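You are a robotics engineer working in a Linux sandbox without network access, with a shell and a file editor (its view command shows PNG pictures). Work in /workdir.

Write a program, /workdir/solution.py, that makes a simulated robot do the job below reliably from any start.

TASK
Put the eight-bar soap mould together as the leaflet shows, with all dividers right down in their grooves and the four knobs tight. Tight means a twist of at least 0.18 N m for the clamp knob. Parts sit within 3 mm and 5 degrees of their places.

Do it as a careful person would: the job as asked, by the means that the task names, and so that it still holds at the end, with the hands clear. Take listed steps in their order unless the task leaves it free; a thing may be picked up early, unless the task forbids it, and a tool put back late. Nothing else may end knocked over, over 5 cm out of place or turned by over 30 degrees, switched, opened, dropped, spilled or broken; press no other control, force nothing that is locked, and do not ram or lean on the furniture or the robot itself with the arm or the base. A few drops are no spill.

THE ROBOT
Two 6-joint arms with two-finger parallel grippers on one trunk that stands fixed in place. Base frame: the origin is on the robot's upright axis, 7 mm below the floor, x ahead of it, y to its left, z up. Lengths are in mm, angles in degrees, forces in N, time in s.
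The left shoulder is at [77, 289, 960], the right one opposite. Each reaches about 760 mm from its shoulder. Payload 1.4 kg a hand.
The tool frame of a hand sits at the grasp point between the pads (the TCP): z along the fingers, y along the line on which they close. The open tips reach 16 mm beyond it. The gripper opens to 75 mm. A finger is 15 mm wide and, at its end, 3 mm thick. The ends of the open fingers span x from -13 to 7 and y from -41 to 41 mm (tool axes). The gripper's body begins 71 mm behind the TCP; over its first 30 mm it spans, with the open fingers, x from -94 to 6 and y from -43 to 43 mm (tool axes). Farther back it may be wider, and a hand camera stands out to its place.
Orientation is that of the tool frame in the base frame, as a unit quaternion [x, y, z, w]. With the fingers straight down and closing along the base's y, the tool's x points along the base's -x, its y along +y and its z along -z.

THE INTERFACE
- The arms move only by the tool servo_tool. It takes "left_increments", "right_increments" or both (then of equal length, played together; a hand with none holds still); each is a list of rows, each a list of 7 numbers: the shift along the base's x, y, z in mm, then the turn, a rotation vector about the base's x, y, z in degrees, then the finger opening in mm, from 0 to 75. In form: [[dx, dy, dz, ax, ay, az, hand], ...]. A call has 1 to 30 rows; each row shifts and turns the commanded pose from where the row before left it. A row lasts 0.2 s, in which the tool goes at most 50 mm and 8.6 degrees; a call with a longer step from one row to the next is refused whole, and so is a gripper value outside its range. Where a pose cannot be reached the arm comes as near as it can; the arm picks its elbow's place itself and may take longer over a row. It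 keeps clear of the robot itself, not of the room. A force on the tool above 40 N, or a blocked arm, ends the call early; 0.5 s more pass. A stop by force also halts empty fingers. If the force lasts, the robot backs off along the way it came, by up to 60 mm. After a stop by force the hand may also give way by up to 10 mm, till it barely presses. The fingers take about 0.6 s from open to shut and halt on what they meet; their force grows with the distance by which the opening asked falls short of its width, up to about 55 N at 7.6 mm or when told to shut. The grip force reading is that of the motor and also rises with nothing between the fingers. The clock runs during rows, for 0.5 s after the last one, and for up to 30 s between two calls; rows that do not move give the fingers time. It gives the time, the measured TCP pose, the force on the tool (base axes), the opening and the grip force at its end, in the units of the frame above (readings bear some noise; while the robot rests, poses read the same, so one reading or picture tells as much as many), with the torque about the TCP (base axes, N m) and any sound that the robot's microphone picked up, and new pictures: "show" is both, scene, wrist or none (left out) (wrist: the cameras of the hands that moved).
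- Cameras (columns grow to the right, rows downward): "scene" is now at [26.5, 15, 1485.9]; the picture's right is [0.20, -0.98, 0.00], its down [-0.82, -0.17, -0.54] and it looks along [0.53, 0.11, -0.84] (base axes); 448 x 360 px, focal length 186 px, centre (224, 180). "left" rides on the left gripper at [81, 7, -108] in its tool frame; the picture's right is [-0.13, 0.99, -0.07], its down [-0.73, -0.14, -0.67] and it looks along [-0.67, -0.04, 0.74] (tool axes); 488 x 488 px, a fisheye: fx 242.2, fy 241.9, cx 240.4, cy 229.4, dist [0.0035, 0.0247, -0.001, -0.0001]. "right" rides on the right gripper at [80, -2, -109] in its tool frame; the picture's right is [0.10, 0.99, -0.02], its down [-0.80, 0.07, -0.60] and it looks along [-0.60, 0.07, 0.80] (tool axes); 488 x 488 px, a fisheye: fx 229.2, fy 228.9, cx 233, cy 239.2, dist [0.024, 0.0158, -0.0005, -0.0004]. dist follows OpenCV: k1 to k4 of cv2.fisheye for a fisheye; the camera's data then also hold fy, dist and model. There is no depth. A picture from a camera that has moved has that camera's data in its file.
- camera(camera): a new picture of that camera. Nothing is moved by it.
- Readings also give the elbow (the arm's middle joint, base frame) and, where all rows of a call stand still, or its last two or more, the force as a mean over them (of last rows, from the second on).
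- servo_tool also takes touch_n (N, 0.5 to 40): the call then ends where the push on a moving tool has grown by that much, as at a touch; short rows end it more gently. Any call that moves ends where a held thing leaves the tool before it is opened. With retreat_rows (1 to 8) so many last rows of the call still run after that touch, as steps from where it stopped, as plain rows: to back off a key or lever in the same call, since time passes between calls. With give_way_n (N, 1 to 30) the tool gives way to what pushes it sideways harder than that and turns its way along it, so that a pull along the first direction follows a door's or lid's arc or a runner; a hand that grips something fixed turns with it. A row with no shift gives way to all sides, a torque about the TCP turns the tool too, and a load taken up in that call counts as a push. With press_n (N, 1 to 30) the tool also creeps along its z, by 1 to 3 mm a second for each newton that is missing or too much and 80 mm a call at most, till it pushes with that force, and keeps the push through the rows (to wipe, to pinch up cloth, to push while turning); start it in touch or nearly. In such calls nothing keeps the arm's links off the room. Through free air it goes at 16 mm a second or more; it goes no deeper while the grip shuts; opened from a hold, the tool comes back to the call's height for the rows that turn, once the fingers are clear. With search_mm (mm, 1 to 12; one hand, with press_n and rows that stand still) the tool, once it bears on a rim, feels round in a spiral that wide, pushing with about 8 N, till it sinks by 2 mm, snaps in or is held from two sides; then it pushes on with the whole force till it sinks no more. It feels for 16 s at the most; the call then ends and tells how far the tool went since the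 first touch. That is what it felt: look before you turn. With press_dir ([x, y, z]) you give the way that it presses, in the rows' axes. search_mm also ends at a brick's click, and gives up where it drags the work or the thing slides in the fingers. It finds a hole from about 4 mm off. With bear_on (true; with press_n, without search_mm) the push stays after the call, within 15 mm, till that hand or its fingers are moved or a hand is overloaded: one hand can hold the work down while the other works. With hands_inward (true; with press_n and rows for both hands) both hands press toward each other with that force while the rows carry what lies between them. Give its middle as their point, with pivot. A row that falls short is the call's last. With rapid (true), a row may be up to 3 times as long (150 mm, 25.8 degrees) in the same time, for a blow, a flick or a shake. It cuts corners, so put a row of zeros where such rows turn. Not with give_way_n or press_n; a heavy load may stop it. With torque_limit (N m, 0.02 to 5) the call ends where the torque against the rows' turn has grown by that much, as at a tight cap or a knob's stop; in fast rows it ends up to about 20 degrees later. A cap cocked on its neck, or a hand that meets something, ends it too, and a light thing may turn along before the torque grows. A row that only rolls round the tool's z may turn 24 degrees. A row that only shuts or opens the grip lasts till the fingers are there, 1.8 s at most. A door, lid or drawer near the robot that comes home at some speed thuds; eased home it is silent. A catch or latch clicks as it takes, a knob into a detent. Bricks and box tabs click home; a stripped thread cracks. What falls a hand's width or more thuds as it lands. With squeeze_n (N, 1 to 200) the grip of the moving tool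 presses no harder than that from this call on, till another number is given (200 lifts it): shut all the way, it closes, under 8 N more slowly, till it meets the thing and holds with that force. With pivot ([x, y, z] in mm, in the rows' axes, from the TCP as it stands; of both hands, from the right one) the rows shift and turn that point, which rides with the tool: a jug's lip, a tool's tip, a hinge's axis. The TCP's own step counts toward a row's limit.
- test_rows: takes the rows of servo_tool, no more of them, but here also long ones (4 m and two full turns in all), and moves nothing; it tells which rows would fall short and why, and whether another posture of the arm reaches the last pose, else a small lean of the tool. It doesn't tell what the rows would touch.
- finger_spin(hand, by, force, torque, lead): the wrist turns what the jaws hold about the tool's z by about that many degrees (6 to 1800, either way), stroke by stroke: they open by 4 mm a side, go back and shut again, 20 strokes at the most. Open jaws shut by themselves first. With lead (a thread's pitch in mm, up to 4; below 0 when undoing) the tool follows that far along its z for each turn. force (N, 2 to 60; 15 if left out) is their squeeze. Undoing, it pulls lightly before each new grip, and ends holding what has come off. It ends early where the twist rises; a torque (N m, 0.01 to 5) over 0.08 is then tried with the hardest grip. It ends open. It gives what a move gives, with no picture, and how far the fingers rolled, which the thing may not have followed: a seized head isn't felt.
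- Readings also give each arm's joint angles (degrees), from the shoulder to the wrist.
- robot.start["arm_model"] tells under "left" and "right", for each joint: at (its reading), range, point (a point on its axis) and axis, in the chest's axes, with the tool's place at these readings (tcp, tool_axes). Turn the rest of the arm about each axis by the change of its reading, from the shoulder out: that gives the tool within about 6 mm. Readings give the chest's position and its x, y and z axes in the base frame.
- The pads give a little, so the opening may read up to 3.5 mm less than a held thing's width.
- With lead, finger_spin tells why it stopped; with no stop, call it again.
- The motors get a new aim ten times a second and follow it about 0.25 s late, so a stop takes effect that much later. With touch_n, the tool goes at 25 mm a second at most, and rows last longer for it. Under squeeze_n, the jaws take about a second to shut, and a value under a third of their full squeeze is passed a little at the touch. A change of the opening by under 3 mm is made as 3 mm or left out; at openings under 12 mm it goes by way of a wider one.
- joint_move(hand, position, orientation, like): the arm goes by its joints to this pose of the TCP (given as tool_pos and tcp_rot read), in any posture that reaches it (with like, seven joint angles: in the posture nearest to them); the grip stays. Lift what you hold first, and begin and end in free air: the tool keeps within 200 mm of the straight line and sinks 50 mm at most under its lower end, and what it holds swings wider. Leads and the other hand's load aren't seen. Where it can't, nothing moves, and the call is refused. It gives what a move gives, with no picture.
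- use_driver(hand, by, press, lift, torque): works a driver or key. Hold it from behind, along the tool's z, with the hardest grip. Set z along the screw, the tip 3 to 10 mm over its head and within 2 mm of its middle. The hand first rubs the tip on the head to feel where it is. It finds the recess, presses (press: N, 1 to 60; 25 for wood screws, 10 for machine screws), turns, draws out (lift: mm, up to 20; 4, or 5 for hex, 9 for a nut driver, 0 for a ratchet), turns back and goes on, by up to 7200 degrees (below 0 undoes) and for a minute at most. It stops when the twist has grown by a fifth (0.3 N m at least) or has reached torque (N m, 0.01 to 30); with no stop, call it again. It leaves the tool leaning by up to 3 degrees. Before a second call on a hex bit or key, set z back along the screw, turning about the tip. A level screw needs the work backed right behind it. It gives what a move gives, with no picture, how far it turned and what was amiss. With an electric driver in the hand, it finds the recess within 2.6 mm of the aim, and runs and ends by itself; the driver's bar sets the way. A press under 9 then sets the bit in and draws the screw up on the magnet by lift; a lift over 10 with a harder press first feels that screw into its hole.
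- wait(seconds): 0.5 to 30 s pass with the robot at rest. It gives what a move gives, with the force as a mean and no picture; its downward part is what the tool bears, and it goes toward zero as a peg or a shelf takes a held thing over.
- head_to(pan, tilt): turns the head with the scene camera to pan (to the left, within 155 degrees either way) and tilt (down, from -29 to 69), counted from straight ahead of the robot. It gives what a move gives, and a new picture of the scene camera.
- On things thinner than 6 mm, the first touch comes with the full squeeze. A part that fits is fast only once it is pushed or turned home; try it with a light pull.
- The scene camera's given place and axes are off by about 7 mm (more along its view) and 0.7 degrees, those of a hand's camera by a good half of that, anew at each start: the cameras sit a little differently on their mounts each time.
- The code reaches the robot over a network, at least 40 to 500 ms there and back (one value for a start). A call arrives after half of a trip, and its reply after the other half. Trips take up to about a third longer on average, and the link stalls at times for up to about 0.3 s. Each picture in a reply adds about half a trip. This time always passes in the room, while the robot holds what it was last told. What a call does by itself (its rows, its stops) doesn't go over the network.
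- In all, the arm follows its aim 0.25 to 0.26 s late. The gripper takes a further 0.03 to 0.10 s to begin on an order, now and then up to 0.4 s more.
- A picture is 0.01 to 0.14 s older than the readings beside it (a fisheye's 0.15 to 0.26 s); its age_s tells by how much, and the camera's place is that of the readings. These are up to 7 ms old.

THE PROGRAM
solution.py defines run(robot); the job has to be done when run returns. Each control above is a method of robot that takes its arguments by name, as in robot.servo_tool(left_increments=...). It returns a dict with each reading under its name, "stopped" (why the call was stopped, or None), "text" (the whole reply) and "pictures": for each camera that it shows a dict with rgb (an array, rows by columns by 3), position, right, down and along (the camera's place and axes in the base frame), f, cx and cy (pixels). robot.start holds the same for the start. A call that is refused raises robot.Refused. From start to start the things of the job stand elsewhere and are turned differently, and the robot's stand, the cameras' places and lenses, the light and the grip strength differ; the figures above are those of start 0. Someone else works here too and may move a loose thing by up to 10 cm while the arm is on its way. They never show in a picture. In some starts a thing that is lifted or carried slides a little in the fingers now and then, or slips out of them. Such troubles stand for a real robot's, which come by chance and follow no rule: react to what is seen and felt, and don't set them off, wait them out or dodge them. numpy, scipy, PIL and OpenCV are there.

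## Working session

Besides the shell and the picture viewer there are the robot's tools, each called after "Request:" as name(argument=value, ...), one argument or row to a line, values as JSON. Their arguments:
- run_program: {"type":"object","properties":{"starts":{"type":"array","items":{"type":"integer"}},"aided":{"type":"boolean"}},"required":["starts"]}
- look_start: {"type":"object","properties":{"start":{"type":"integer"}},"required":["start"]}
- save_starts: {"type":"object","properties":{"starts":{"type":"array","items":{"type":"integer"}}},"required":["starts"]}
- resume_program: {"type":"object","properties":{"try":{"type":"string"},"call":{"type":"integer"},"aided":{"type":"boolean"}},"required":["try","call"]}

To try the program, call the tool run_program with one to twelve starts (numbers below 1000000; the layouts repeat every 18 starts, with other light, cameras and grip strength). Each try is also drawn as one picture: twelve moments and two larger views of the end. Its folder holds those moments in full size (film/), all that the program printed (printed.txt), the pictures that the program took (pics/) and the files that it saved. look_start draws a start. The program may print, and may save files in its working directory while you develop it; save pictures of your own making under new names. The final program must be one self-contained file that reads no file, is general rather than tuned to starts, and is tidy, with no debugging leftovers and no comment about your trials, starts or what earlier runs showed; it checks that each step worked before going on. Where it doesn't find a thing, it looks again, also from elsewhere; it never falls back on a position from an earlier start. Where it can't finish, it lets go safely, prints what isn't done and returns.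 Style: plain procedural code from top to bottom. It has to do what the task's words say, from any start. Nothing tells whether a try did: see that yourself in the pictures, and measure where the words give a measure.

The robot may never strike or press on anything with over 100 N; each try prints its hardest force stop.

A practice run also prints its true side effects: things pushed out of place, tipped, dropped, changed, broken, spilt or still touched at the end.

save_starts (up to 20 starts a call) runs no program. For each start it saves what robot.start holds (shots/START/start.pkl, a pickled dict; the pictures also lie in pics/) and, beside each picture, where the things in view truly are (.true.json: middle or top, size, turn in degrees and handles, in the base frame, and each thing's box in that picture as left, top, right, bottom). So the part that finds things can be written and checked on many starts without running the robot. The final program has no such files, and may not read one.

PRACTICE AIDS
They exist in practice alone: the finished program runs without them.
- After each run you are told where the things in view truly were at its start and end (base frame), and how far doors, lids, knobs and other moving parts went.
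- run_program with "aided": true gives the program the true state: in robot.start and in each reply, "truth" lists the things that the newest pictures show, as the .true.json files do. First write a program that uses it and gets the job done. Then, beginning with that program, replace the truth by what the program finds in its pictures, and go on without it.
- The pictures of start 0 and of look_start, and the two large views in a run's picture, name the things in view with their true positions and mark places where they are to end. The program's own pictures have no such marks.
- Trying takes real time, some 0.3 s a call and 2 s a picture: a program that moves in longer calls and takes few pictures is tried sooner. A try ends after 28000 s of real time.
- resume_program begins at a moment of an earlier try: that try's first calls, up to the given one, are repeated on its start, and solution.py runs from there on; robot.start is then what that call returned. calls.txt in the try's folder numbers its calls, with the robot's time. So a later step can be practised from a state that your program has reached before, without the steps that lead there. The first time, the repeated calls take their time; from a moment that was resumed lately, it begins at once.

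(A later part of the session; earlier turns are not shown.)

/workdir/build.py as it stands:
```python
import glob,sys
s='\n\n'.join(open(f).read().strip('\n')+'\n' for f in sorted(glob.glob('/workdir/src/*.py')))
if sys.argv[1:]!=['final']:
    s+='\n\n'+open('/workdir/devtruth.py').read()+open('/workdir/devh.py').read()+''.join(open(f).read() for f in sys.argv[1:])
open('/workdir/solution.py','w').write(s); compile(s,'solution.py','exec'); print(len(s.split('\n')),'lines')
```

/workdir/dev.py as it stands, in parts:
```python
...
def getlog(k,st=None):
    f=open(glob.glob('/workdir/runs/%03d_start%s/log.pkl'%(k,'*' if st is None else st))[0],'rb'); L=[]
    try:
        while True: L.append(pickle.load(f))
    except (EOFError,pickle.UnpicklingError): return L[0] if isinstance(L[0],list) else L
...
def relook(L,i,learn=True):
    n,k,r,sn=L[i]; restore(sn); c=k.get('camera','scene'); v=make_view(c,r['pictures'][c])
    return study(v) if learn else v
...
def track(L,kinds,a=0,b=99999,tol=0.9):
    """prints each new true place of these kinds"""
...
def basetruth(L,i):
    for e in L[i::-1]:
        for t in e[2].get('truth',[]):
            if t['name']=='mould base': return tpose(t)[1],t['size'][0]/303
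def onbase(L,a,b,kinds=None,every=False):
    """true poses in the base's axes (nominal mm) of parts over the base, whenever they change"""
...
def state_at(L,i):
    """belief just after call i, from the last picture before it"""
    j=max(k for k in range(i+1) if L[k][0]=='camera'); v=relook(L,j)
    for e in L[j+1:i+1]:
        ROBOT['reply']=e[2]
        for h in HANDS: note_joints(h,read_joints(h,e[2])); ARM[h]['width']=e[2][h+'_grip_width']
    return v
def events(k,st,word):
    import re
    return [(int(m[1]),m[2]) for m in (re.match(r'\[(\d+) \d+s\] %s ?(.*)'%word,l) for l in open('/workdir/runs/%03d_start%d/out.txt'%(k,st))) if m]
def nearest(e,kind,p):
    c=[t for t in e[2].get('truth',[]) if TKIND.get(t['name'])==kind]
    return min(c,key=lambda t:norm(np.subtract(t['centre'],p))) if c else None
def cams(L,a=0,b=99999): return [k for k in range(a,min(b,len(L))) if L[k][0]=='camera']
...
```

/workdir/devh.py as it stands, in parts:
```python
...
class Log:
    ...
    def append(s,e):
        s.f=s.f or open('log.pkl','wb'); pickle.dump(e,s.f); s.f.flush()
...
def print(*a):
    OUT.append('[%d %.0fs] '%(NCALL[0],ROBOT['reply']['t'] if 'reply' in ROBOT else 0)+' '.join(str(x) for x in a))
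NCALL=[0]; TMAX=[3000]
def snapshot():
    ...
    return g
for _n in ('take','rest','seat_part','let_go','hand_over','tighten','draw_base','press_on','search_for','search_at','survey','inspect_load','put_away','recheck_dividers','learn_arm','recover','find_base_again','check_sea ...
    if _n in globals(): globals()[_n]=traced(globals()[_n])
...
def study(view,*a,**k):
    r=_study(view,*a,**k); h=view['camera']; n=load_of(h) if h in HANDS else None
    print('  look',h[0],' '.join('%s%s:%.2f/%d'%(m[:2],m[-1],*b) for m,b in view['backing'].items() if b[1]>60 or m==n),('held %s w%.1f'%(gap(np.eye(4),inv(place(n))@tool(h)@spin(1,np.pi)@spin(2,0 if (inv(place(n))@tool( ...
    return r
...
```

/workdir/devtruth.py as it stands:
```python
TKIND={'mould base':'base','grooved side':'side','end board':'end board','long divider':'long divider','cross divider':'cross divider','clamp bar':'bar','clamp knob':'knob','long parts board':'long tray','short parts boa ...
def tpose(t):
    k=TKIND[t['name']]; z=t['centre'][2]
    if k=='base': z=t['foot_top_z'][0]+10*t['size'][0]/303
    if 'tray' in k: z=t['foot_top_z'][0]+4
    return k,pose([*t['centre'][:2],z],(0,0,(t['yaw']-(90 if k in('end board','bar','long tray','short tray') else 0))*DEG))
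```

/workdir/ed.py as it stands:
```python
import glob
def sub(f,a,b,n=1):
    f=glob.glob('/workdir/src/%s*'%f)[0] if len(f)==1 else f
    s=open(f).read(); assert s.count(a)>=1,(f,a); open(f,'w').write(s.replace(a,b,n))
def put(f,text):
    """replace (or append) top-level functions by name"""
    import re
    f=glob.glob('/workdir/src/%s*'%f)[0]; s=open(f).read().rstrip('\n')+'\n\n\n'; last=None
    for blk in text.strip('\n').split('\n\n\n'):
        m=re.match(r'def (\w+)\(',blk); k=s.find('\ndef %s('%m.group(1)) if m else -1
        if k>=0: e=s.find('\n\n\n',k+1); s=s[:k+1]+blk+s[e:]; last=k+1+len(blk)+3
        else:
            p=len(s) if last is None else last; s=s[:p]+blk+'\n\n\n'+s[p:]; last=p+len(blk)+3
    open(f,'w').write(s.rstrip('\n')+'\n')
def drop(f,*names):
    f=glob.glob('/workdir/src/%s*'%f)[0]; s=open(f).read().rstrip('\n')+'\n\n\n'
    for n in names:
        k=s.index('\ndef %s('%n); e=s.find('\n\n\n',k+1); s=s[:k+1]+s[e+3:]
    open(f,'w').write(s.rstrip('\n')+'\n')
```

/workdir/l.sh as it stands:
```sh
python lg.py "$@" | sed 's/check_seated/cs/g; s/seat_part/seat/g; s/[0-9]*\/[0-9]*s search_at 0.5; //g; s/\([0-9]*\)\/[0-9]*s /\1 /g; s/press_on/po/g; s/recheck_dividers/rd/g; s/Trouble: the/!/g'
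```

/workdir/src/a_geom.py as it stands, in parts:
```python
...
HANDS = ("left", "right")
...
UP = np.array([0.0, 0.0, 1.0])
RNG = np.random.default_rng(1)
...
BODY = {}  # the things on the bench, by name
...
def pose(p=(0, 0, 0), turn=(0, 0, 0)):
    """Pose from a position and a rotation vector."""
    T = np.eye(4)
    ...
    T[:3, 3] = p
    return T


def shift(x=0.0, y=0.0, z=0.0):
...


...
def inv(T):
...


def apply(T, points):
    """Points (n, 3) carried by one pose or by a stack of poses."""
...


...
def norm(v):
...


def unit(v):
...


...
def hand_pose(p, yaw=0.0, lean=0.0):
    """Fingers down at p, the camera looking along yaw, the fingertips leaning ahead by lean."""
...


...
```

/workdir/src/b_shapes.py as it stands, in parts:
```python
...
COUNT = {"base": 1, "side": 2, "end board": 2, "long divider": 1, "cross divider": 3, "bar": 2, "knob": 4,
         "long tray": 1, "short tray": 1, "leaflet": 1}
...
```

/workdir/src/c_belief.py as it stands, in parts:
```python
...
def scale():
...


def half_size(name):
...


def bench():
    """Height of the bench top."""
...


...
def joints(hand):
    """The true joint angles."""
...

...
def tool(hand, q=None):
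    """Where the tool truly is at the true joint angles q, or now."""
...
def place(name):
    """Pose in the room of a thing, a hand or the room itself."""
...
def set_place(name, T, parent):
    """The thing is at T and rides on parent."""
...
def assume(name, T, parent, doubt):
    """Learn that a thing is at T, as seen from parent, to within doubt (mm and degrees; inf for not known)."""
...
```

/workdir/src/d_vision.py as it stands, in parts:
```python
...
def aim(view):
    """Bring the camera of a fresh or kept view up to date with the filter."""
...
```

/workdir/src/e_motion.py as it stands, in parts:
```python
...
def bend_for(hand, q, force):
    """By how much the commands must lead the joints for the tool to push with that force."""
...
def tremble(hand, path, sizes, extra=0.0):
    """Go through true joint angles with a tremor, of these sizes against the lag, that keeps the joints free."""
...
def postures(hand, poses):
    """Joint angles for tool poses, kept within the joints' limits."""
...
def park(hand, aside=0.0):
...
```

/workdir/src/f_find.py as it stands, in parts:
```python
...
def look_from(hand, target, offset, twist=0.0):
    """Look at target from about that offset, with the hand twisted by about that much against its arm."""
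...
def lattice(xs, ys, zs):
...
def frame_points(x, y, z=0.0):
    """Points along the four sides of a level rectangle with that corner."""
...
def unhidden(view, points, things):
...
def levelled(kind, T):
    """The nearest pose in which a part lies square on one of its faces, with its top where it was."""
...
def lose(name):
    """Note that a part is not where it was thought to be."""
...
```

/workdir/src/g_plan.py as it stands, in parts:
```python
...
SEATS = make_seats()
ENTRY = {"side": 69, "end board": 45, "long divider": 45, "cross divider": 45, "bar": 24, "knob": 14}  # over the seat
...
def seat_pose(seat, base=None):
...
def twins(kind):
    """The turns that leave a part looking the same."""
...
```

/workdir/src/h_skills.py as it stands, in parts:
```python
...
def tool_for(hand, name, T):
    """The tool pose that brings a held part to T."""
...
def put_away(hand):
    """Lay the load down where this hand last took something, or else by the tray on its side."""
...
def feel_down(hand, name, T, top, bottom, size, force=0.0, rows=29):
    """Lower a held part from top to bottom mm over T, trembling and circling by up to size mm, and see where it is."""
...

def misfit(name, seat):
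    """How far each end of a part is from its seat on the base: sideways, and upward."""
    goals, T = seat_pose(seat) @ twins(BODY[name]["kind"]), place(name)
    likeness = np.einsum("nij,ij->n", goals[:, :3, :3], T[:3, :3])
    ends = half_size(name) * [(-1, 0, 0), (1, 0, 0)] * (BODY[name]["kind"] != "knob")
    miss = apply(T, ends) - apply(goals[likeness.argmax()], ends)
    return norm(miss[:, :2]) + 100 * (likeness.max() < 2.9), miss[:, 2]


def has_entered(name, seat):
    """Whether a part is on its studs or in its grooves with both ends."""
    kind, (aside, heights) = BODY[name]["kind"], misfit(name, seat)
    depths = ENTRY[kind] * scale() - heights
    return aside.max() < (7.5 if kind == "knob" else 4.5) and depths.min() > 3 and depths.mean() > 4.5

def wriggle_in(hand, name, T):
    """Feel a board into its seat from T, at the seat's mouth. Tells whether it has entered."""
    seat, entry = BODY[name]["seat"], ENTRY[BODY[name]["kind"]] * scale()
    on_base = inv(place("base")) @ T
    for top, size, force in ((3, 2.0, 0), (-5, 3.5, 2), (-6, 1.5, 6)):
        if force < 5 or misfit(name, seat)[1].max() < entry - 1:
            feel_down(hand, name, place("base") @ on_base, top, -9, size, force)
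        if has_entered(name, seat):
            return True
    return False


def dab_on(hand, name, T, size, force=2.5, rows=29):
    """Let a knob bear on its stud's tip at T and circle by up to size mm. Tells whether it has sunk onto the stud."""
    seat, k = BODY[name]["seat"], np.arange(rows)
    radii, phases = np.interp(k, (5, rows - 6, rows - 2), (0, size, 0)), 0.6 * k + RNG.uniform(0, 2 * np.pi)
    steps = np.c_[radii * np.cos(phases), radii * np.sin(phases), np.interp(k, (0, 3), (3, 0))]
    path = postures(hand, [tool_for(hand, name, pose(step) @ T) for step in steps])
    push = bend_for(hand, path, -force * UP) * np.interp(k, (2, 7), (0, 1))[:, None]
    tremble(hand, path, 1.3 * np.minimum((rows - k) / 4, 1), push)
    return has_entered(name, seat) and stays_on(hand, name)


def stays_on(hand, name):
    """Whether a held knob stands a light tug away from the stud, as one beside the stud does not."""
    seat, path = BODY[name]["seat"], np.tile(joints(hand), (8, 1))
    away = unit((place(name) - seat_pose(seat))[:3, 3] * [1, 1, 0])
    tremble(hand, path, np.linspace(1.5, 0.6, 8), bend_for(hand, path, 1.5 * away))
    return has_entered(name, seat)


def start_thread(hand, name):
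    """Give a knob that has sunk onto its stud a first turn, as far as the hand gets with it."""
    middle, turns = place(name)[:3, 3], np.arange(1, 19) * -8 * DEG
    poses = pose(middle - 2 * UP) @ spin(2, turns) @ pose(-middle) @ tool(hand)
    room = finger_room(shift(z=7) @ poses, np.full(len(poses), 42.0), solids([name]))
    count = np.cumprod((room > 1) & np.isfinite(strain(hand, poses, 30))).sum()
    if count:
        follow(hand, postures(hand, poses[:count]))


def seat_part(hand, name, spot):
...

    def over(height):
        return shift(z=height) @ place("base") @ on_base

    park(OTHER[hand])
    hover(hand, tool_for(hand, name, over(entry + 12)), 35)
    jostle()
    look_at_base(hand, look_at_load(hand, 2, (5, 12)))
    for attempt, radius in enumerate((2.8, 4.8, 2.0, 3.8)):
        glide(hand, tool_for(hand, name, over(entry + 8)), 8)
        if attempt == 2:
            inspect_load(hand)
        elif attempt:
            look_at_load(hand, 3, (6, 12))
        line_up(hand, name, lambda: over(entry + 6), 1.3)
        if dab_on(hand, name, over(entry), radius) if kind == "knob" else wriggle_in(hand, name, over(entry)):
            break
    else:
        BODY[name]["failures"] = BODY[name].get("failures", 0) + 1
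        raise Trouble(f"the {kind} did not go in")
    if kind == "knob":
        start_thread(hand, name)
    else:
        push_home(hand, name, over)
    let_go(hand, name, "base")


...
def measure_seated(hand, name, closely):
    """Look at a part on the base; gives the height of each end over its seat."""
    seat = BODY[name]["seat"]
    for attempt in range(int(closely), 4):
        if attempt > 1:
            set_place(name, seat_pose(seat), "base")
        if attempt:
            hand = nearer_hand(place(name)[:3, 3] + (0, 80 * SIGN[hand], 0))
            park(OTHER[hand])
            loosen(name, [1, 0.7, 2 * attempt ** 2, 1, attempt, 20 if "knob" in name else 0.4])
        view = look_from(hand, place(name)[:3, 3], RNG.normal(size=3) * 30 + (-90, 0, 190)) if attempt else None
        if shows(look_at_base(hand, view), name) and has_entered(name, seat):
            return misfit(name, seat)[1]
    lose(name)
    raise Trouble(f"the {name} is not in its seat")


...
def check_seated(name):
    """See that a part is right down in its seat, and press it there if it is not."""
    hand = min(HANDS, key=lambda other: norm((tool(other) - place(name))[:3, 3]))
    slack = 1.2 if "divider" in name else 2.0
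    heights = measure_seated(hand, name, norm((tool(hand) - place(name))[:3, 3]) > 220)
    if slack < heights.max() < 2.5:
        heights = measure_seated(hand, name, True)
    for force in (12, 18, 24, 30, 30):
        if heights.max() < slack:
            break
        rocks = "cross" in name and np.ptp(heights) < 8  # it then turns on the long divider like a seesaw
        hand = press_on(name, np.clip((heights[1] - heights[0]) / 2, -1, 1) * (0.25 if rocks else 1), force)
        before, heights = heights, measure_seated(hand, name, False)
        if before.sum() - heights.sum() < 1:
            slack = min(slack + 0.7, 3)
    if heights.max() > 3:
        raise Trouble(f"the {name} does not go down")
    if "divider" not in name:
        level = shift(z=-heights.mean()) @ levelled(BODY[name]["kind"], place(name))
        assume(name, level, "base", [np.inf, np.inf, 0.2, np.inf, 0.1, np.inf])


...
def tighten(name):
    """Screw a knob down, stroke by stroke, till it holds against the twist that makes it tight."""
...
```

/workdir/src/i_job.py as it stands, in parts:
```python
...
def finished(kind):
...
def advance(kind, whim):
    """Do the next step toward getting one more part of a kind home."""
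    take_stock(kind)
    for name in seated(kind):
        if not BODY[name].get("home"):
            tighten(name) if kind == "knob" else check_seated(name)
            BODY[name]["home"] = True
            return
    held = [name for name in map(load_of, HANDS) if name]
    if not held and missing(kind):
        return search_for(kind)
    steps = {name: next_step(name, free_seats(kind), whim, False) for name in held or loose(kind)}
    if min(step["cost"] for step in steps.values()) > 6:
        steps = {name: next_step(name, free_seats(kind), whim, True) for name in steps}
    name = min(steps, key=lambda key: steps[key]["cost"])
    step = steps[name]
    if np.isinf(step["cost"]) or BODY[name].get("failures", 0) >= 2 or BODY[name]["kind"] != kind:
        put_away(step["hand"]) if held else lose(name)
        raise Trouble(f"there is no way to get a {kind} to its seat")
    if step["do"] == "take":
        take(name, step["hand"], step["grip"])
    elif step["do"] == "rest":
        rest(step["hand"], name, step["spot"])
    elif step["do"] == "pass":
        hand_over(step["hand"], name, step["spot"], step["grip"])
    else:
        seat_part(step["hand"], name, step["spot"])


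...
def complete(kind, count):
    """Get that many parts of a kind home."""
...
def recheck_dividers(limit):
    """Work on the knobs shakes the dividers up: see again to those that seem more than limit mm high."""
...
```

```bash
cd /workdir && cat > e2.py <<'E'
from ed import *
drop('h','stays_on')
put('h','''def wriggle_in(hand, name, T):
    """Feel a board into its seat from T, at the seat's mouth. Tells whether it has entered."""
    seat, entry = BODY[name]["seat"], ENTRY[BODY[name]["kind"]] * scale()
    on_base = inv(place("base")) @ T
    for top, size, force in ((3, 2.0, 0), (-5, 3.5, 2), (-6, 1.5, 6)):
        if force < 5 or misfit(name, seat)[1].max() < entry - 1:
            feel_down(hand, name, place("base") @ on_base, top, -9, size, force)
        if has_entered(name, seat):
            return True
    return False


def bear_on_tip(hand, name, T):
    """Set a held knob on its stud's tip at T and circle there under a light push."""
    k = np.arange(29)
    radii, phases = np.interp(k, (11, 21, 27), (0, 4.5, 0)), 0.7 * k + RNG.uniform(0, 2 * np.pi)
    steps = np.c_[radii * np.cos(phases), radii * np.sin(phases), np.interp(k, (4, 8), (6, 0))]
    path = postures(hand, [tool_for(hand, name, pose(step) @ T) for step in steps])
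    push = bend_for(hand, path, -2.8 * UP) * np.interp(k, (8, 13), (0, 1))[:, None]
    tremble(hand, path, np.interp(k, (0, 8, 25, 28), (1.6, 1.3, 1.3, 0.4)), push)


def is_on_stud(hand, name):
    """Whether a held knob has sunk and stands a light tug, as one beside its stud does not."""
    seat, before = BODY[name]["seat"], place(name)
    aside, heights = misfit(name, seat)
    if aside.max() > 10 or heights.max() > ENTRY["knob"] * scale() - 4.5:
        return False
    path, away = np.tile(joints(hand), (8, 1)), unit((before - seat_pose(seat))[:3, 3] * [1, 1, 0])
    tremble(hand, path, np.linspace(1.5, 0.6, 8), bend_for(hand, path, 1.7 * away))
    if (place(name) - before)[:3, 3] @ away > 4:
        return False
    set_place(name, pose((seat_pose(seat) - before)[:3, 3] * [0.8, 0.8, 0]) @ place(name), hand)
    return True


def dab_on(hand, name, T, spacing):
    """Try a knob at T and at spots that far apart round it, till it sinks onto its stud. Tells whether it has."""
    ahead = unit(np.cross(tool(hand)[:3, 1], UP))
    T = pose(tool(hand)[:3, 2] * [-2, -2, 0]) @ T  # a leaning hand slides on as it lands
    for along, across in ((0, 0), (-1, 0), (-0.4, 0.9), (-0.4, -0.9), (1, 0), (-2, 0)):
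        bear_on_tip(hand, name, pose(spacing * (along * ahead + across * np.cross(UP, ahead))) @ T)
        if is_on_stud(hand, name):
            return True
    return False''')
sub('h','for attempt, radius in enumerate((2.8, 4.8, 2.0, 3.8)):','for attempt, spacing in enumerate((3.0, 4.2, 2.0, 3.6)):')
sub('h','over(entry), radius) if kind','over(entry), spacing) if kind')
E
python e2.py; cat > x6.py <<'E'
def devrun(robot):
    resume(robot); TMAX[0]=robot.start['t']+1500
    for kind in SEATS:
        for count in range(finished(kind),COUNT[kind]):
            if kind == "knob" and not any(map(load_of,HANDS)): recheck_dividers(1.0)
            complete(kind, count + 1)
    recheck_dividers(-np.inf)
    for h in HANDS: park(h)
E
./l.sh 16 35 440 580 | cut -c1-170; python t_po.py 16 35 | cut -c1-200
```

```text
; 441 po X3 0.2 24.0; 452 po X3 0.1 30.0; 461 po X3 0.0 30.0; 471 ! X3 does not go down; 473 cs X3; 474 po X3 0.0 12.0; 482 po X3 0.0 18.0; 490 po X3 -0.1 24.0; 498 po X3
35 lr 1.0: b-1.5,3.5 t0,0 > b-1.1,1.0 t0,0 | c1 -0.2: b2.1,0.5 t0,0 > b-0.5,0.3 t0,0 | c2 -1.0: b9.0,0.1 t0,0 > b-0.6,-0.7 t0,0 | c3 -0.2: b4.4,1.0 t0,0 > b1.6,1.2 t0,0 | c3 -0.0: b1.6,1.2 t0,0 > b1.7
```

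```bash
cd /workdir; grep -n "def bear_on_tip\|def is_on_stud\|def stays_on\|spacing" src/h_skills.py; cat t_po.py; ./l.sh 16 35 395 475 lemn | cut -c1-220 | head -50; python -c "
from dev import *
L=getlog(16,35); onbase(L,380,620,['cross divider','long divider'])"
```

```text
326:def bear_on_tip(hand, name, T):
336:def is_on_stud(hand, name):
350:def dab_on(hand, name, T, spacing):
355:        bear_on_tip(hand, name, pose(spacing * (along * ahead + across * np.cross(UP, ahead))) @ T)
384:    for attempt, spacing in enumerate((3.0, 4.2, 2.0, 3.6)):
391:        if dab_on(hand, name, over(entry), spacing) if kind == "knob" else wriggle_in(hand, name, over(entry)):
from dev import *
k=int(sys.argv[1])
for st in map(int,sys.argv[2:]):
    L=getlog(k,st); o=[]
    for i,s in events(k,st,'press_on'):
        n=s.rsplit(' ',2)[0]
        if 'divider' not in n: continue
        j=[c for c in cams(L,i+1)][:2]
        if len(j)<2: continue
        r=[]
        for m in (i,j[1]):
            state_at(L,m); B,sc=basetruth(L,m); t=nearest(L[m],BODY[n]['kind'],place(n)[:3,3]); z0=B[2,3]+32.2*sc
            r.append('b%.1f,%.1f t%.0f,%.0f'%(*misfit(n,BODY[n]['seat'])[1],t['foot_top_z'][0]-z0+22*sc,t['foot_top_z'][1]-z0-22*sc) if t else '?')
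        o.append('%s%s %s: %s > %s'%(n[0],n[-1],s.split()[-2],*r))
    print(st,' | '.join(o))

    #398 r bae:0.63/156 si2:0.55/120 en1:0.84/68 kn2:0.63/75 kn3:0.62/72 cr3:0.77/30 held [-60.4 -0.2 12.5 -0. -39.7 0.] w3.1
398 hand_over r X3
    #400 r bae:0.61/318 si1:0.62/162 si2:0.47/156 en1:0.62/120 cr1:0.33/73 en2:0.32/79 lor:0.35/69 ba2:0.58/83 kn1:0.71/75 cr3:0.89/28 held [-60.6 -0.2 12.4 -0.1 -39.5 0.] w3.1
    #402 l bae:0.41/87 si1:0.71/110 en1:0.74/116 cr3:0.91/77
    #409 l bae:0.45/76 si1:0.78/106 en1:0.76/94 kn1:0.52/65 cr3:0.89/36 held [47.9 -0.2 14.2 -0.2 39.7 0.1] w3.1
409 seat l X3
    #411 l bae:0.61/302 si1:0.85/292 si2:0.55/248 en1:0.67/91 cr1:0.62/82 cr2:0.82/74 en2:0.70/94 lor:0.46/179 cr3:0.61/36 held [48. -0.2 14.3 -0.2 39.6 0.1] w3.1
    #414 l bae:0.71/213 si1:0.83/289 si2:0.62/184 en1:0.78/83 cr1:0.54/71 cr2:0.74/66 en2:0.64/77 lor:0.46/145 cr3:0.68/40 held [48.3 -0.3 14.5 -0.3 39.4 0.2] w3.1 f
    #416 l bae:0.68/213 si1:0.81/289 si2:0.57/165 en1:0.70/81 cr1:0.48/67 en2:0.69/71 lor:0.76/140 cr3:0.66/29 held [48.6 -0.3 14.6 -0.4 39.2 0.2] w3.1 m[1.8 1.8] [37.6 36.2] f
    #418 l bae:0.59/202 si1:0.74/270 si2:0.39/108 en1:0.45/78 cr1:0.46/63 lor:0.64/87 held [48.6 -0.2 14.6 -0.4 39.2 0.2] w3.1 m[1.6 1.6] [-0.1 -0.]
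422 cs X3
    #423 l bae:0.71/249 si1:0.80/289 si2:0.76/188 en1:0.78/82 cr1:0.70/73 cr2:0.76/66 cr3:0.88/82 en2:0.74/78 lor:0.41/172 m[1.5 1.4] [4.4 1.]
423 po X3 -0.2 12.0
    #425 l bae:0.74/179 si1:0.55/247 si2:0.63/216 cr2:0.74/99 cr3:0.85/129 en2:0.80/140 lor:0.95/76 m[2.3 2.2] [2.8 0.2]
    #432 l bae:0.71/193 si1:0.61/178 si2:0.66/149 en1:0.75/114 cr1:0.45/97 cr2:0.73/102 cr3:0.82/129 en2:0.80/141 lor:0.76/169 m[2.2 2.1] [1.6 1.2]
432 po X3 -0.0 18.0
    #434 l bae:0.69/175 si1:0.52/227 si2:0.67/210 cr2:0.76/97 cr3:0.80/132 en2:0.75/141 m[2. 2.] [1.4 1.2]
    #441 l bae:0.70/175 si1:0.54/159 si2:0.73/147 en1:0.82/133 cr1:0.44/102 cr2:0.81/98 cr3:0.86/132 en2:0.73/143 lor:0.79/147 m[1.2 0.5] [1.7 2.9]
441 po X3 0.2 24.0
    #443 l bae:0.69/175 si1:0.56/207 si2:0.77/207 cr2:0.83/96 cr3:0.88/126 en2:0.78/143 m[1.3 0.4] [1.9 3.]
    #452 l bae:0.70/171 si1:0.55/164 si2:0.69/156 en1:0.75/114 cr1:0.56/100 cr2:0.83/99 cr3:0.83/127 en2:0.74/143 lor:0.63/138 m[1.6 0.5] [2.3 2.9]
452 po X3 0.1 30.0
    #454 l bae:0.71/174 si1:0.53/200 si2:0.74/200 cr2:0.84/93 cr3:0.83/129 en2:0.75/142 m[1.8 0.6] [2.7 3.]
    #461 l bae:0.74/168 si1:0.60/146 si2:0.72/153 en1:0.82/124 cr1:0.53/99 cr2:0.75/96 cr3:0.84/132 en2:0.73/143 lor:0.79/136 m[1.9 0.7] [3.3 3.4]
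461 po X3 0.0 30.0
    #463 l bae:0.68/175 si1:0.57/198 si2:0.75/198 cr2:0.83/94 cr3:0.84/134 en2:0.73/142 m[1.9 0.7] [3.2 3.2]
    #471 l bae:0.69/167 si1:0.50/143 si2:0.70/148 en1:0.82/124 cr1:0.54/99 cr2:0.78/98 cr3:0.84/134 en2:0.74/141 lor:0.76/136 m[2. 0.7] [3.1 3.3]
471 ! X3 does not go down
473 cs X3
    #474 l bae:0.70/168 si1:0.52/143 si2:0.70/149 en1:0.79/121 cr1:0.53/101 cr2:0.78/98 cr3:0.84/134 en2:0.74/141 lor:0.81/137 m[2.1 0.8] [3.1 3.4]
474 po X3 0.0 12.0
#410(16) C[-56 -2 95 y0 t1] | #412(8) C[-58 -4 47 y1 t1] | #413(11) C[-56 -1 53 y0 t1] | #415(30) C[-54 1 40 y0 t1] | #417(20) C[55 1 -0 y0 t0] C[-54 1 1 y0 t0] | #437(17) C[0 1 -0 y0 t0] | #609(15) C[0 -1 2 y0 t1] C[-54 -1 2 y0 t1] | #612(2) C[-54 0 -0 y0 t0] | 
```

```bash
cd /workdir && ./l.sh 16 35 555 585 lemn | sed 's/ bae.*\( m\[\)/\1/' | cut -c1-120 | head -30; sed -n '/^def search_for/,/^def survey/p' src/f_find.py; sed -n '/^def lose/,/^$/p;/^def look_from/,/^$/p' src/f_find.py
```

```text
    #556 l m[3. 2.] [4.6 4.7]
    #563 l m[2.9 2.] [4.4 4.2]
563 ! X3 does not go down
565 cs X3
    #566 l m[2.8 2.] [4.3 4.2]
566 po X3 -0.0 12.0
566 Trouble: no hand can press the X3 down
568 cs X3
    #569 l m[2.8 2.] [4.1 4.2]
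569 po X3 0.0 12.0
569 Trouble: no hand can press the X3 down
571 cs X3
    #572 l m[2.7 2.] [4. 4.2]
572 po X3 0.0 12.0
572 Trouble: no hand can press the X3 down
574 cs X3
    #575 l m[2.7 2.] [3.8 4.3]
575 po X3 0.1 12.0
575 Trouble: no hand can press the X3 down
577 cs X3
    #578 l m[2.7 2.1] [3.7 4.3]
578 po X3 0.1 12.0
    #580 l bae:0.42/294 si1:0.83/218 si2:0.43/233 en1:0.65/109 cr1:0.79/101 cr2:0.80/111 cr3:0.38/119 en2:0.85/117 lor:0
def search_for(kind):
    """Look for a part of a kind, first where one was last seen and then all over the bench."""
    count, first = len(missing(kind)), LAST_SEEN[kind]
    spots = lattice((280, 430, 570), place("base")[1, 3] + np.arange(-510, 511, 170), [0])[:, :2]
    for spot in [first, first + RNG.normal(size=2) * 30, *spots[np.argsort(norm(spots - first))]]:
        search_at(spot, [kind], 0.5)
        if len(missing(kind)) < count:
            return
    raise Trouble(f"no {kind} is to be seen")


def find_base_again():
    """Find the base, with all that is on it, after it has been moved."""
    hand = nearer_hand(place("base")[:3, 3])
    park(OTHER[hand])
    for doubt in (12, 40, 50, 60):
        loosen("base", [doubt, doubt, 0.3, 0.03, 0.03, doubt / 4])
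        if all(shows(look_from(hand, place("base")[:3, 3], RNG.normal(size=3) * 25 + (-70, y, 310)), "base")
               for y in (-50, 50)):
            return
    raise Trouble("the base is not to be seen")


def nearer_hand(point):
    return "left" if point[1] > 0 else "right"


def learn_arm(hand):
    """Learn an arm's errors from three views of the base; they count only if all three fit."""
    stances = np.array([(-80, 60, 300, 0), (-30, 0, 270, -50), (-130, 130, 240, 50)], float)
    mean, cov = MEAN.copy(), COV.copy()
    park(OTHER[hand])
    for least in (0.7, 0.67, 0.64, 0.6, 0.56):
        views = views_of(hand, place("base")[:3, 3], stances)
        if sum(view["backing"].get("base", [0])[0] > least for view in views) == len(stances):
            return learn_white(views)
        MEAN[:], COV[:] = mean, cov
        stances = np.roll(stances, 1, 0) + RNG.normal(size=stances.shape) * 12
    raise Trouble("the base is not to be seen")


def survey():
def look_from(hand, target, offset, twist=0.0):
    """Look at target from about that offset, with the hand twisted by about that much against its arm."""
    spread = np.linspace(0, 1.5, 1500)
    eyes = target + offset + RNG.normal(size=(len(spread), 3)) * 120 * spread[:, None]
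    out = eyes - ARM[hand]["root"]
    slips = RNG.normal(size=len(spread)) * spread
    yaws = np.arctan2(out[:, 1], out[:, 0]) + twist + slips
    z = unit(target - eyes)
    y = unit(np.cross(np.c_[np.cos(yaws), np.sin(yaws), 0 * yaws], z))
    poses = np.tile(np.eye(4), (len(spread), 1, 1))
    poses[:, :3] = np.stack([np.cross(y, z), y, z, eyes], -1)
    poses = poses @ spin(1, (16 + RNG.normal(size=len(spread)) * 3 * spread) * DEG) @ pose(-ARM[hand]["mount"][:3, 3])
    q, room = reach(hand, poses)
    able = (room > 6 * DEG) & (z[:, 2] < -0.45) & (norm(eyes - target) > 0.7 * norm(offset))
    q = q[able][np.argsort((norm(eyes - target - offset) + 60 * np.abs(slips))[able])]
    for first in range(0, len(q), 30):
        clear = first + np.flatnonzero(path_clearance(hand, q[first:first + 30]) > 22)
        if len(clear):
            if not load_of(hand):
                ARM[hand]["opening"] = 75.0
            travel(hand, q[clear[0]])
            return look(hand)
    raise Trouble("the arm finds no place to look from")

def lose(name):
    """Note that a part is not where it was thought to be."""
    LAST_SEEN[BODY[name]["kind"]] = place(name)[:2, 3]
    forget(name)
```

```bash
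cd /workdir && cat > e2.py <<'E'
from ed import *
put('h','''def home_pose(name, seat):
    """A part's pose in a seat, the same way round as it is now."""
    goals = seat_pose(seat) @ twins(BODY[name]["kind"])
    return goals[np.einsum("nij,ij->n", goals[:, :3, :3], place(name)[:3, :3]).argmax()]''')
drop('h','home_pose')
sub('h','def misfit(name, seat):','''def home_pose(name, seat):
    """A part's pose in a seat, the same way round as it is now."""
    goals = seat_pose(seat) @ twins(BODY[name]["kind"])
    return goals[np.einsum("nij,ij->n", goals[:, :3, :3], place(name)[:3, :3]).argmax()]


def misfit(name, seat):''')
put('h','''def misfit(name, seat):
    """How far each end of a part is from its seat on the base: sideways, and upward."""
    goal, T = home_pose(name, seat), place(name)
    ends = half_size(name) * [(-1, 0, 0), (1, 0, 0)] * (BODY[name]["kind"] != "knob")
    miss = apply(T, ends) - apply(goal, ends)
    return norm(miss[:, :2]) + 100 * (np.sum(goal[:3, :3] * T[:3, :3]) < 2.9), miss[:, 2]


def confine(name):
    """Learn that a part in its grooves or on its studs can be off in height alone."""
    if has_entered(name, BODY[name]["seat"]):
        doubt = [0.6, 0.6, np.inf, 1, np.inf, np.inf if "knob" in name else 0.4]
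        assume(name, home_pose(name, BODY[name]["seat"]), "base", doubt)''')
E
python e2.py; cat > t_h.py <<'E'
from dev import *
E=[]
for st in (35,33,24,30,21,22):
    L=getlog(16,st); ev=[(cams(L,i+1)[:1],s) for i,s in events(16,st,'check_seated')]+[(cams(L,i+1)[1:2],s.rsplit(' ',2)[0]) for i,s in events(16,st,'press_on')]; o=[]
    for j,n in sorted(ev):
        if 'divider' not in n or not j: continue
        j=j[0]; r=[]
        for c in (0,1):
            v=relook(L,j,False)
            if n not in BODY or 'seat' not in BODY[n]: break
            if c: confine(n); aim(v)
            study(v); r.append(misfit(n,BODY[n]['seat'])[1].mean())
        else:
            B,sc=basetruth(L,j); t=nearest(L[j],BODY[n]['kind'],place(n)[:3,3]); z=t['centre'][2]-B[2,3]-32.2*sc
            E.append(np.array(r)-z); o.append('%.1f/%.1f'%tuple(E[-1]))
    print(st,*o)
print(np.mean(E,0),np.std(E,0))
E
python t_h.py
```

```text
35 1.1/1.1 0.2/0.7 0.8/1.0 0.0/-0.3 4.7/3.2 -0.5/-0.5 1.8/2.4 1.5/1.6 2.4/1.6 2.7/1.3 3.5/1.9 3.4/1.8 3.4/2.2 3.6/2.1 3.6/1.9 3.6/1.7 3.6/1.4 3.6/1.3 3.7/1.8 4.0/1.5 4.4/1.5 4.4/1.2 4.9/1.5 4.5/1.3 4.4/1.6 4.3/1.8 4.2/2.1 4.2/2.1 4.2/2.2 4.2/2.2 4.2/2.4 4.2/2.4 5.8/0.4 6.9/9.9 1.5/1.1 1.4/0.4 2.1/0.6 2.0/0.5 2.4/0.9 2.3/0.8 2.3/1.3 2.5/0.6 2.9/0.3 3.2/1.0 2.7/0.8 2.6/0.3 -1.4/-1.5 -1.4/-1.8 -0.6/-0.4 0.6/0.1 0.9/1.0 -0.1/-0.8 -0.4/-0.5 0.1/-0.6 0.6/0.4 -0.4/-1.2 -0.3/-0.4 0.6/0.6 0.3/0.1 0.5/0.5
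33 -0.0/0.3 -1.5/-1.5 1.4/-0.9 -0.3/-0.3 1.5/-1.9 -0.7/0.1 -1.4/-1.0 -1.0/-1.0 -1.4/-1.3 -1.2/-1.1 -1.1/-1.1 -1.0/-1.4 -1.1/-0.9 -0.0/-0.1 -1.0/-1.0 -0.3/-0.5
24 -0.8/-0.4 0.3/0.2 -0.7/-0.8 0.1/0.2 -0.4/-0.5 0.2/-0.1 -0.6/-0.8 0.2/-0.9 -0.5/-0.5 -0.8/-0.7 -0.7/-0.9 0.4/-0.6 0.7/-0.7 1.1/-0.6 1.2/-0.2 0.3/-0.7 0.2/-1.6 -0.4/0.0 -3.8/-3.9 0.8/0.0 0.8/-0.3 1.0/-0.5 0.7/-0.4 -0.6/0.0
30 -0.6/-0.9 0.2/0.1 0.9/-1.8 0.2/0.1 -0.2/0.1 -0.7/-1.0 -0.5/-0.4 -0.5/-0.6 0.7/0.7 1.4/1.5 0.3/0.4 1.2/0.5 -0.2/-0.3 0.1/0.1 0.6/0.6 0.0/0.1
21 4.1/5.1 0.9/0.3 1.3/0.4 1.0/0.4 -0.2/-0.3 0.2/0.9 0.1/-0.0 0.7/1.1 0.4/0.6 -0.5/-0.3 0.5/0.4 0.6/0.6 0.5/1.0 -0.8/-0.7 1.4/1.2 1.4/1.0 1.1/0.7 0.8/0.3 0.9/0.3 0.6/0.2 0.1/0.1 0.1/0.8 0.5/0.5
22 -1.0/-0.3 4.4/3.8 0.2/-0.3 -0.3/-0.4 6.1/7.8 4.4/3.1 0.2/-0.8 9.8/11.0 8.0/7.6 0.7/0.7 -0.8/-1.3 -0.6/-0.4 0.4/-0.4 0.4/-0.4 -0.5/0.4 0.9/1.1 0.0/0.8 0.0/-1.0 -0.5/-0.7 -0.2/-0.5 -0.0/-0.2
[1.14 0.51] [2.04 1.82]
```

```bash
cd /workdir && grep -n "confine" src/*.py; cat > e2.py <<'E'
from ed import *
sub('h','''        view = look_from(hand, place(name)[:3, 3], RNG.normal(size=3) * 30 + (-90, 0, 190)) if attempt else None''','''        confine(name)
        view = look_from(hand, place(name)[:3, 3], RNG.normal(size=3) * 30 + (-90, 0, 190)) if attempt else None''')
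sub('h','''            slack = min(slack + 0.7, 3)
''','''            slack = min(slack + 0.7, 3)
            if heights.max() > slack:
                heights = measure_seated(hand, name, True)
''')
E
python e2.py; ./l.sh 16 27 764 1200 p | cut -c1-1500 | tail -c 1500; python -c "
from dev import *
L=getlog(16,27); track(L,['knob'],760,2000,3); print(len(L)); i=events(16,27,'Trouble: there is no way')[0][0]; state_at(L,i); print(i,[(n,place(n)[:3,3],place(n)[2,2]) for n in BODY if 'knob' in n],nearest(L[i],'knob',(643,-39,750)),bench(),place('base')[:3,3])"
```

```text
src/h_skills.py:312:def confine(name):
at (([0. , 0. , 7.2]), 55) | plan K3 take l inf seat (([0. , 0. , 7.2]), 55)
1000 !re is no way to get a Kto its seat
1002 search_for knob
1002 search_at 0.5 | plan K3 take l inf seat (([0. , -0. , 7.2]), 55) | plan K3 take l inf seat (([0. , -0. , 7.2]), 55)
1010 !re is no way to get a Kto its seat
1012 search_for knob
1012 search_at 0.5 | plan K3 take l inf seat (([0. , 0. , 7.2]), 55) | plan K3 take l inf seat (([0. , 0. , 7.2]), 55)
1021 !re is no way to get a Kto its seat
1023 search_for knob
1023 search_at 0.5 | plan K3 take l inf seat (([0. , 0. , 7.2]), 55) | plan K3 take l inf seat (([0. , 0. , 7.2]), 55)
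1031 !re is no way to get a Kto its seat
1033 search_for knob
1033 search_at 0.5
1041 search_at 0.5 | plan K3 take l inf seat (([0. , 0. , 7.2]), 55) | plan K3 take l inf seat (([0. , 0. , 7.2]), 55)
1049 !re is no way to get a Kto its seat
1051 search_for knob
1051 search_at 0.5 | plan K3 take l inf seat (([-0. , 0. , 7.2]), 55) | plan K3 take l inf seat (([-0. , 0. , 7.2]), 55)
1059 !re is no way to get a Kto its seat
1061 search_for knob
1061 search_at 0.5 | plan K3 take l inf seat (([-0. , -0. , 7.2]), 55) | plan K3 take l inf seat (([-0. , -0. , 7.2]), 55)
1069 !re is no way to get a Kto its seat
1071 search_for knob
1071 search_at 0.5 | plan K3 take l inf seat (([0. , -0. , 7.2]), 55) | plan K3 take l inf seat (([0. , -0. , 7.2]), 55)
1079 !re is no way to get a Kto its seat
1081 Giving up: a Kcould not be put in
1084 Not done: 1 x knob
1084 real 4113 cpu 210
#766 knob [565.  41. 835.] [826.0, 844.0] -124; #773 knob [643. -39. 758.] [742.0, 774.0] -179; #811 knob [ 401. -269.  821.] [811.0, 830.0] -12; #813 knob [558.  50. 888.] [879.0, 898.0] -2; #816 knob [560.  49. 849.] [839.0, 858.0] -2; #818 knob [559.  49. 834.] [824.0, 843.0] -2; #872 knob [559.  49. 831.] [822.0, 840.0] 56; #912 knob [559.  49. 828.] [819.0, 837.0] 129; 
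1085
932 [('knob 1', array([302.38,  67.55, 825.9 ]), np.float64(0.9999103172901616)), ('knob 2', array([309.04, 247.12, 826.13]), np.float64(0.9999439376811433)), ('knob 4', array([559.68,  56.9 , 824.67]), np.float64(0.9999975656941963)), ('knob 3', array([644.26, -23.41, 754.83]), np.float64(-0.0003736450145979068))] {'name': 'clamp knob', 'centre': [643.0, -39.0, 758.0], 'size': [31.0, 31.0, 18.0], 'yaw': -179.0, 'tilt': 90, 'foot_top_z': [742.0, 774.0]} 740.5578270583594 [433.7  152.03 750.61]
```

```bash
cd /workdir && awk 'length>120{print FILENAME":"FNR": "$0}' src/*.py; python - <<'E'
import ast,glob,re
src='\n'.join(open(f).read() for f in sorted(glob.glob('src/*.py'))); t=ast.parse(src)
for n in ast.walk(t):
    if isinstance(n,ast.Expr) and not isinstance(n.value,(ast.Call,ast.Constant)): print('EXPR',ast.unparse(n))
names=[n.name for n in t.body if isinstance(n,ast.FunctionDef)]+[x.id for n in t.body if isinstance(n,ast.Assign) for x in ast.walk(n.targets[0]) if isinstance(x,ast.Name)]
print('unused',[n for n in names if len(re.findall(r'\b%s\b'%n,src))<2]); print('dups',{n for n in names if names.count(n)>1})
E
python -m pyflakes --version; sed -n 1,40p src/a_geom.py; grep -n "print(" src/*.py
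```

```text
src/b_shapes.py:24:     here, ahead = ((radius + lobes * np.cos(6 * b))[:, None] * np.c_[np.cos(b), np.sin(b), 0 * b] for b in (a, a + 0.01))
src/f_find.py:155:     seen = shown.all(0) & unhidden(view, points[0], [(kind, T), *others]) & unhidden(view, points[2], [(kind, T), *others])
src/f_find.py:368:         assume(name, shift(z=foot + height - T[2, 3]) @ levelled("knob", T), "base", [np.inf, np.inf, 0.4, 1, 1, np.inf])
src/f_find.py:465:     for tray, kinds in (("long tray", ["side", "long divider", "bar"]), ("short tray", ["end board", "cross divider", "knob"])):
src/f_find.py:481:     outside, inside = (np.log(cv2.remap(view["smooth"], np.float32(p), None, cv2.INTER_LINEAR) + 20) for p in (outer, inner))
src/g_plan.py:120:     tips = [(x, y, z, 1) for x, z in ((0, 12), (-8, 0)) for y in (-17, 17)] if kind == "knob" else [(0, 0, 8, 12), (-10, 0, -12, 20)]
src/g_plan.py:145:     rim = np.vstack([frame_points(*(half_size("base")[:2] - 4)), lattice((-1, 1), (-1, 1), [0]) * (half_size("base") - 4)])
src/h_skills.py:460:     poses = np.array([hand_pose(spot, heading(T) + yaw, lean) @ shift(-min(1 + 20 * lean, 4), 0, -16) for yaw, lean, _ in angles])
src/h_skills.py:475:     tremble(hand, path, np.linspace(1.3, 0.6, 16), bend_for(hand, path, -force * UP) * np.linspace(-0.4, 1.2, 16).clip(0, 1)[:, None])
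src/h_skills.py:530:     return hand_pose(seat_pose(seat)[:3, 3] + (height - 4.5 * scale() + tips) * UP, yaw, lean) @ shift(2 + 6 * np.sin(lean))
EXPR put_away(step['hand']) if held else lose(name)
EXPR tighten(name) if kind == 'knob' else check_seated(name)
unused []
dups set()
"""Assemble the eight-bar soap mould with two arms.

Lengths are in mm, angles in radians unless a name says degrees, poses are 4x4 matrices.
"""
import contextlib
import itertools
import re

import cv2
import numpy as np
from scipy import ndimage
from scipy.spatial.transform import Rotation

HANDS = ("left", "right")
OTHER = {"left": "right", "right": "left"}
SIGN = {"left": 1.0, "right": -1.0}
DEG = np.pi / 180
UP = np.array([0.0, 0.0, 1.0])
RNG = np.random.default_rng(1)

ROBOT = {}  # the robot and its latest readings
ARM = {hand: {} for hand in HANDS}  # each arm's build, command and load
WHITE = {}  # how each camera renders white
BODY = {}  # the things on the bench, by name
LAST_SEEN = {}  # where to look first for a part of each kind


class Trouble(Exception):
    """A step did not work out."""


# ---------------------------------------------------------------- poses

def pose(p=(0, 0, 0), turn=(0, 0, 0)):
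    """Pose from a position and a rotation vector."""
    T = np.eye(4)
    T[:3, :3] = cv2.Rodrigues(np.array(turn, float))[0]
    T[:3, 3] = p
    return T

src/i_job.py:76:            print("Trouble:", trouble)
src/i_job.py:112:        print("Giving up:", trouble)
src/i_job.py:120:            print(f"Not done: {COUNT[kind] - finished(kind)} x {kind}")
python3.13: No module named pyflakes
```

```bash
cd /workdir && cat > e2.py <<'E'
from ed import *
sub('b','''    here, ahead = ((radius + lobes * np.cos(6 * b))[:, None] * np.c_[np.cos(b), np.sin(b), 0 * b] for b in (a, a + 0.01))''','''    here, ahead = ((radius + lobes * np.cos(6 * b))[:, None] * np.c_[np.cos(b), np.sin(b), 0 * b]
                   for b in (a, a + 0.01))''')
sub('f','''    seen = shown.all(0) & unhidden(view, points[0], [(kind, T), *others]) & unhidden(view, points[2], [(kind, T), *others])''','''    things = [(kind, T), *others]
    seen = shown.all(0) & unhidden(view, points[0], things) & unhidden(view, points[2], things)''')
sub('f','''        assume(name, shift(z=foot + height - T[2, 3]) @ levelled("knob", T), "base", [np.inf, np.inf, 0.4, 1, 1, np.inf])''','''        standing = shift(z=foot + height - T[2, 3]) @ levelled("knob", T)
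        assume(name, standing, "base", [np.inf, np.inf, 0.4, 1, 1, np.inf])''')
sub('f','''["side", "long divider", "bar"]), ("short tray",''','''["side", "long divider", "bar"]),
                        ("short tray",''')
sub('f','''cv2.INTER_LINEAR) + 20) for p in (outer, inner))''','''cv2.INTER_LINEAR) + 20)
                       for p in (outer, inner))''')
sub('g','''    tips = [(x, y, z, 1) for x, z in ((0, 12), (-8, 0)) for y in (-17, 17)] if kind == "knob" else [(0, 0, 8, 12), (-10, 0, -12, 20)]''','''    tips = [(0, 0, 8, 12), (-10, 0, -12, 20)]
    if kind == "knob":
        tips = [(x, y, z, 1) for x, z in ((0, 12), (-8, 0)) for y in (-17, 17)]''')
sub('g','''    rim = np.vstack([frame_points(*(half_size("base")[:2] - 4)), lattice((-1, 1), (-1, 1), [0]) * (half_size("base") - 4)])''','''    inset = half_size("base") - 4
    rim = np.vstack([frame_points(*inset[:2]), lattice((-1, 1), (-1, 1), [0]) * inset])''')
sub('h','''0, -16) for yaw, lean, _ in angles])''','''0, -16)
                      for yaw, lean, _ in angles])''')
sub('h','''    tremble(hand, path, np.linspace(1.3, 0.6, 16), bend_for(hand, path, -force * UP) * np.linspace(-0.4, 1.2, 16).clip(0, 1)[:, None])''','''    push = bend_for(hand, path, -force * UP) * np.linspace(-0.4, 1.2, 16).clip(0, 1)[:, None]
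    tremble(hand, path, np.linspace(1.3, 0.6, 16), push)''')
sub('h','''    return hand_pose(seat_pose(seat)[:3, 3] + (height - 4.5 * scale() + tips) * UP, yaw, lean) @ shift(2 + 6 * np.sin(lean))''','''    point = seat_pose(seat)[:3, 3] + (height - 4.5 * scale() + tips) * UP
    return hand_pose(point, yaw, lean) @ shift(2 + 6 * np.sin(lean))''')
sub('h','''        if dab_on(hand, name, over(entry), spacing) if kind == "knob" else wriggle_in(hand, name, over(entry)):
            break''','''        if kind == "knob":
            entered = dab_on(hand, name, over(entry), spacing)
        else:
            entered = wriggle_in(hand, name, over(entry))
        if entered:
            break''')
sub('i','''        put_away(step["hand"]) if held else lose(name)''','''        if held:
            put_away(step["hand"])
        else:
            lose(name)''')
sub('i','''            tighten(name) if kind == "knob" else check_seated(name)''','''            if kind == "knob":
                tighten(name)
            else:
                check_seated(name)''')
sub('devh.py',"'dab_on','start_thread'","'dab_on','start_thread','bear_on_tip'")
sub('devh.py',"TMAX=[3000]","TMAX=[3600]")
E
python e2.py; python build.py
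```

```text
2716 lines
```

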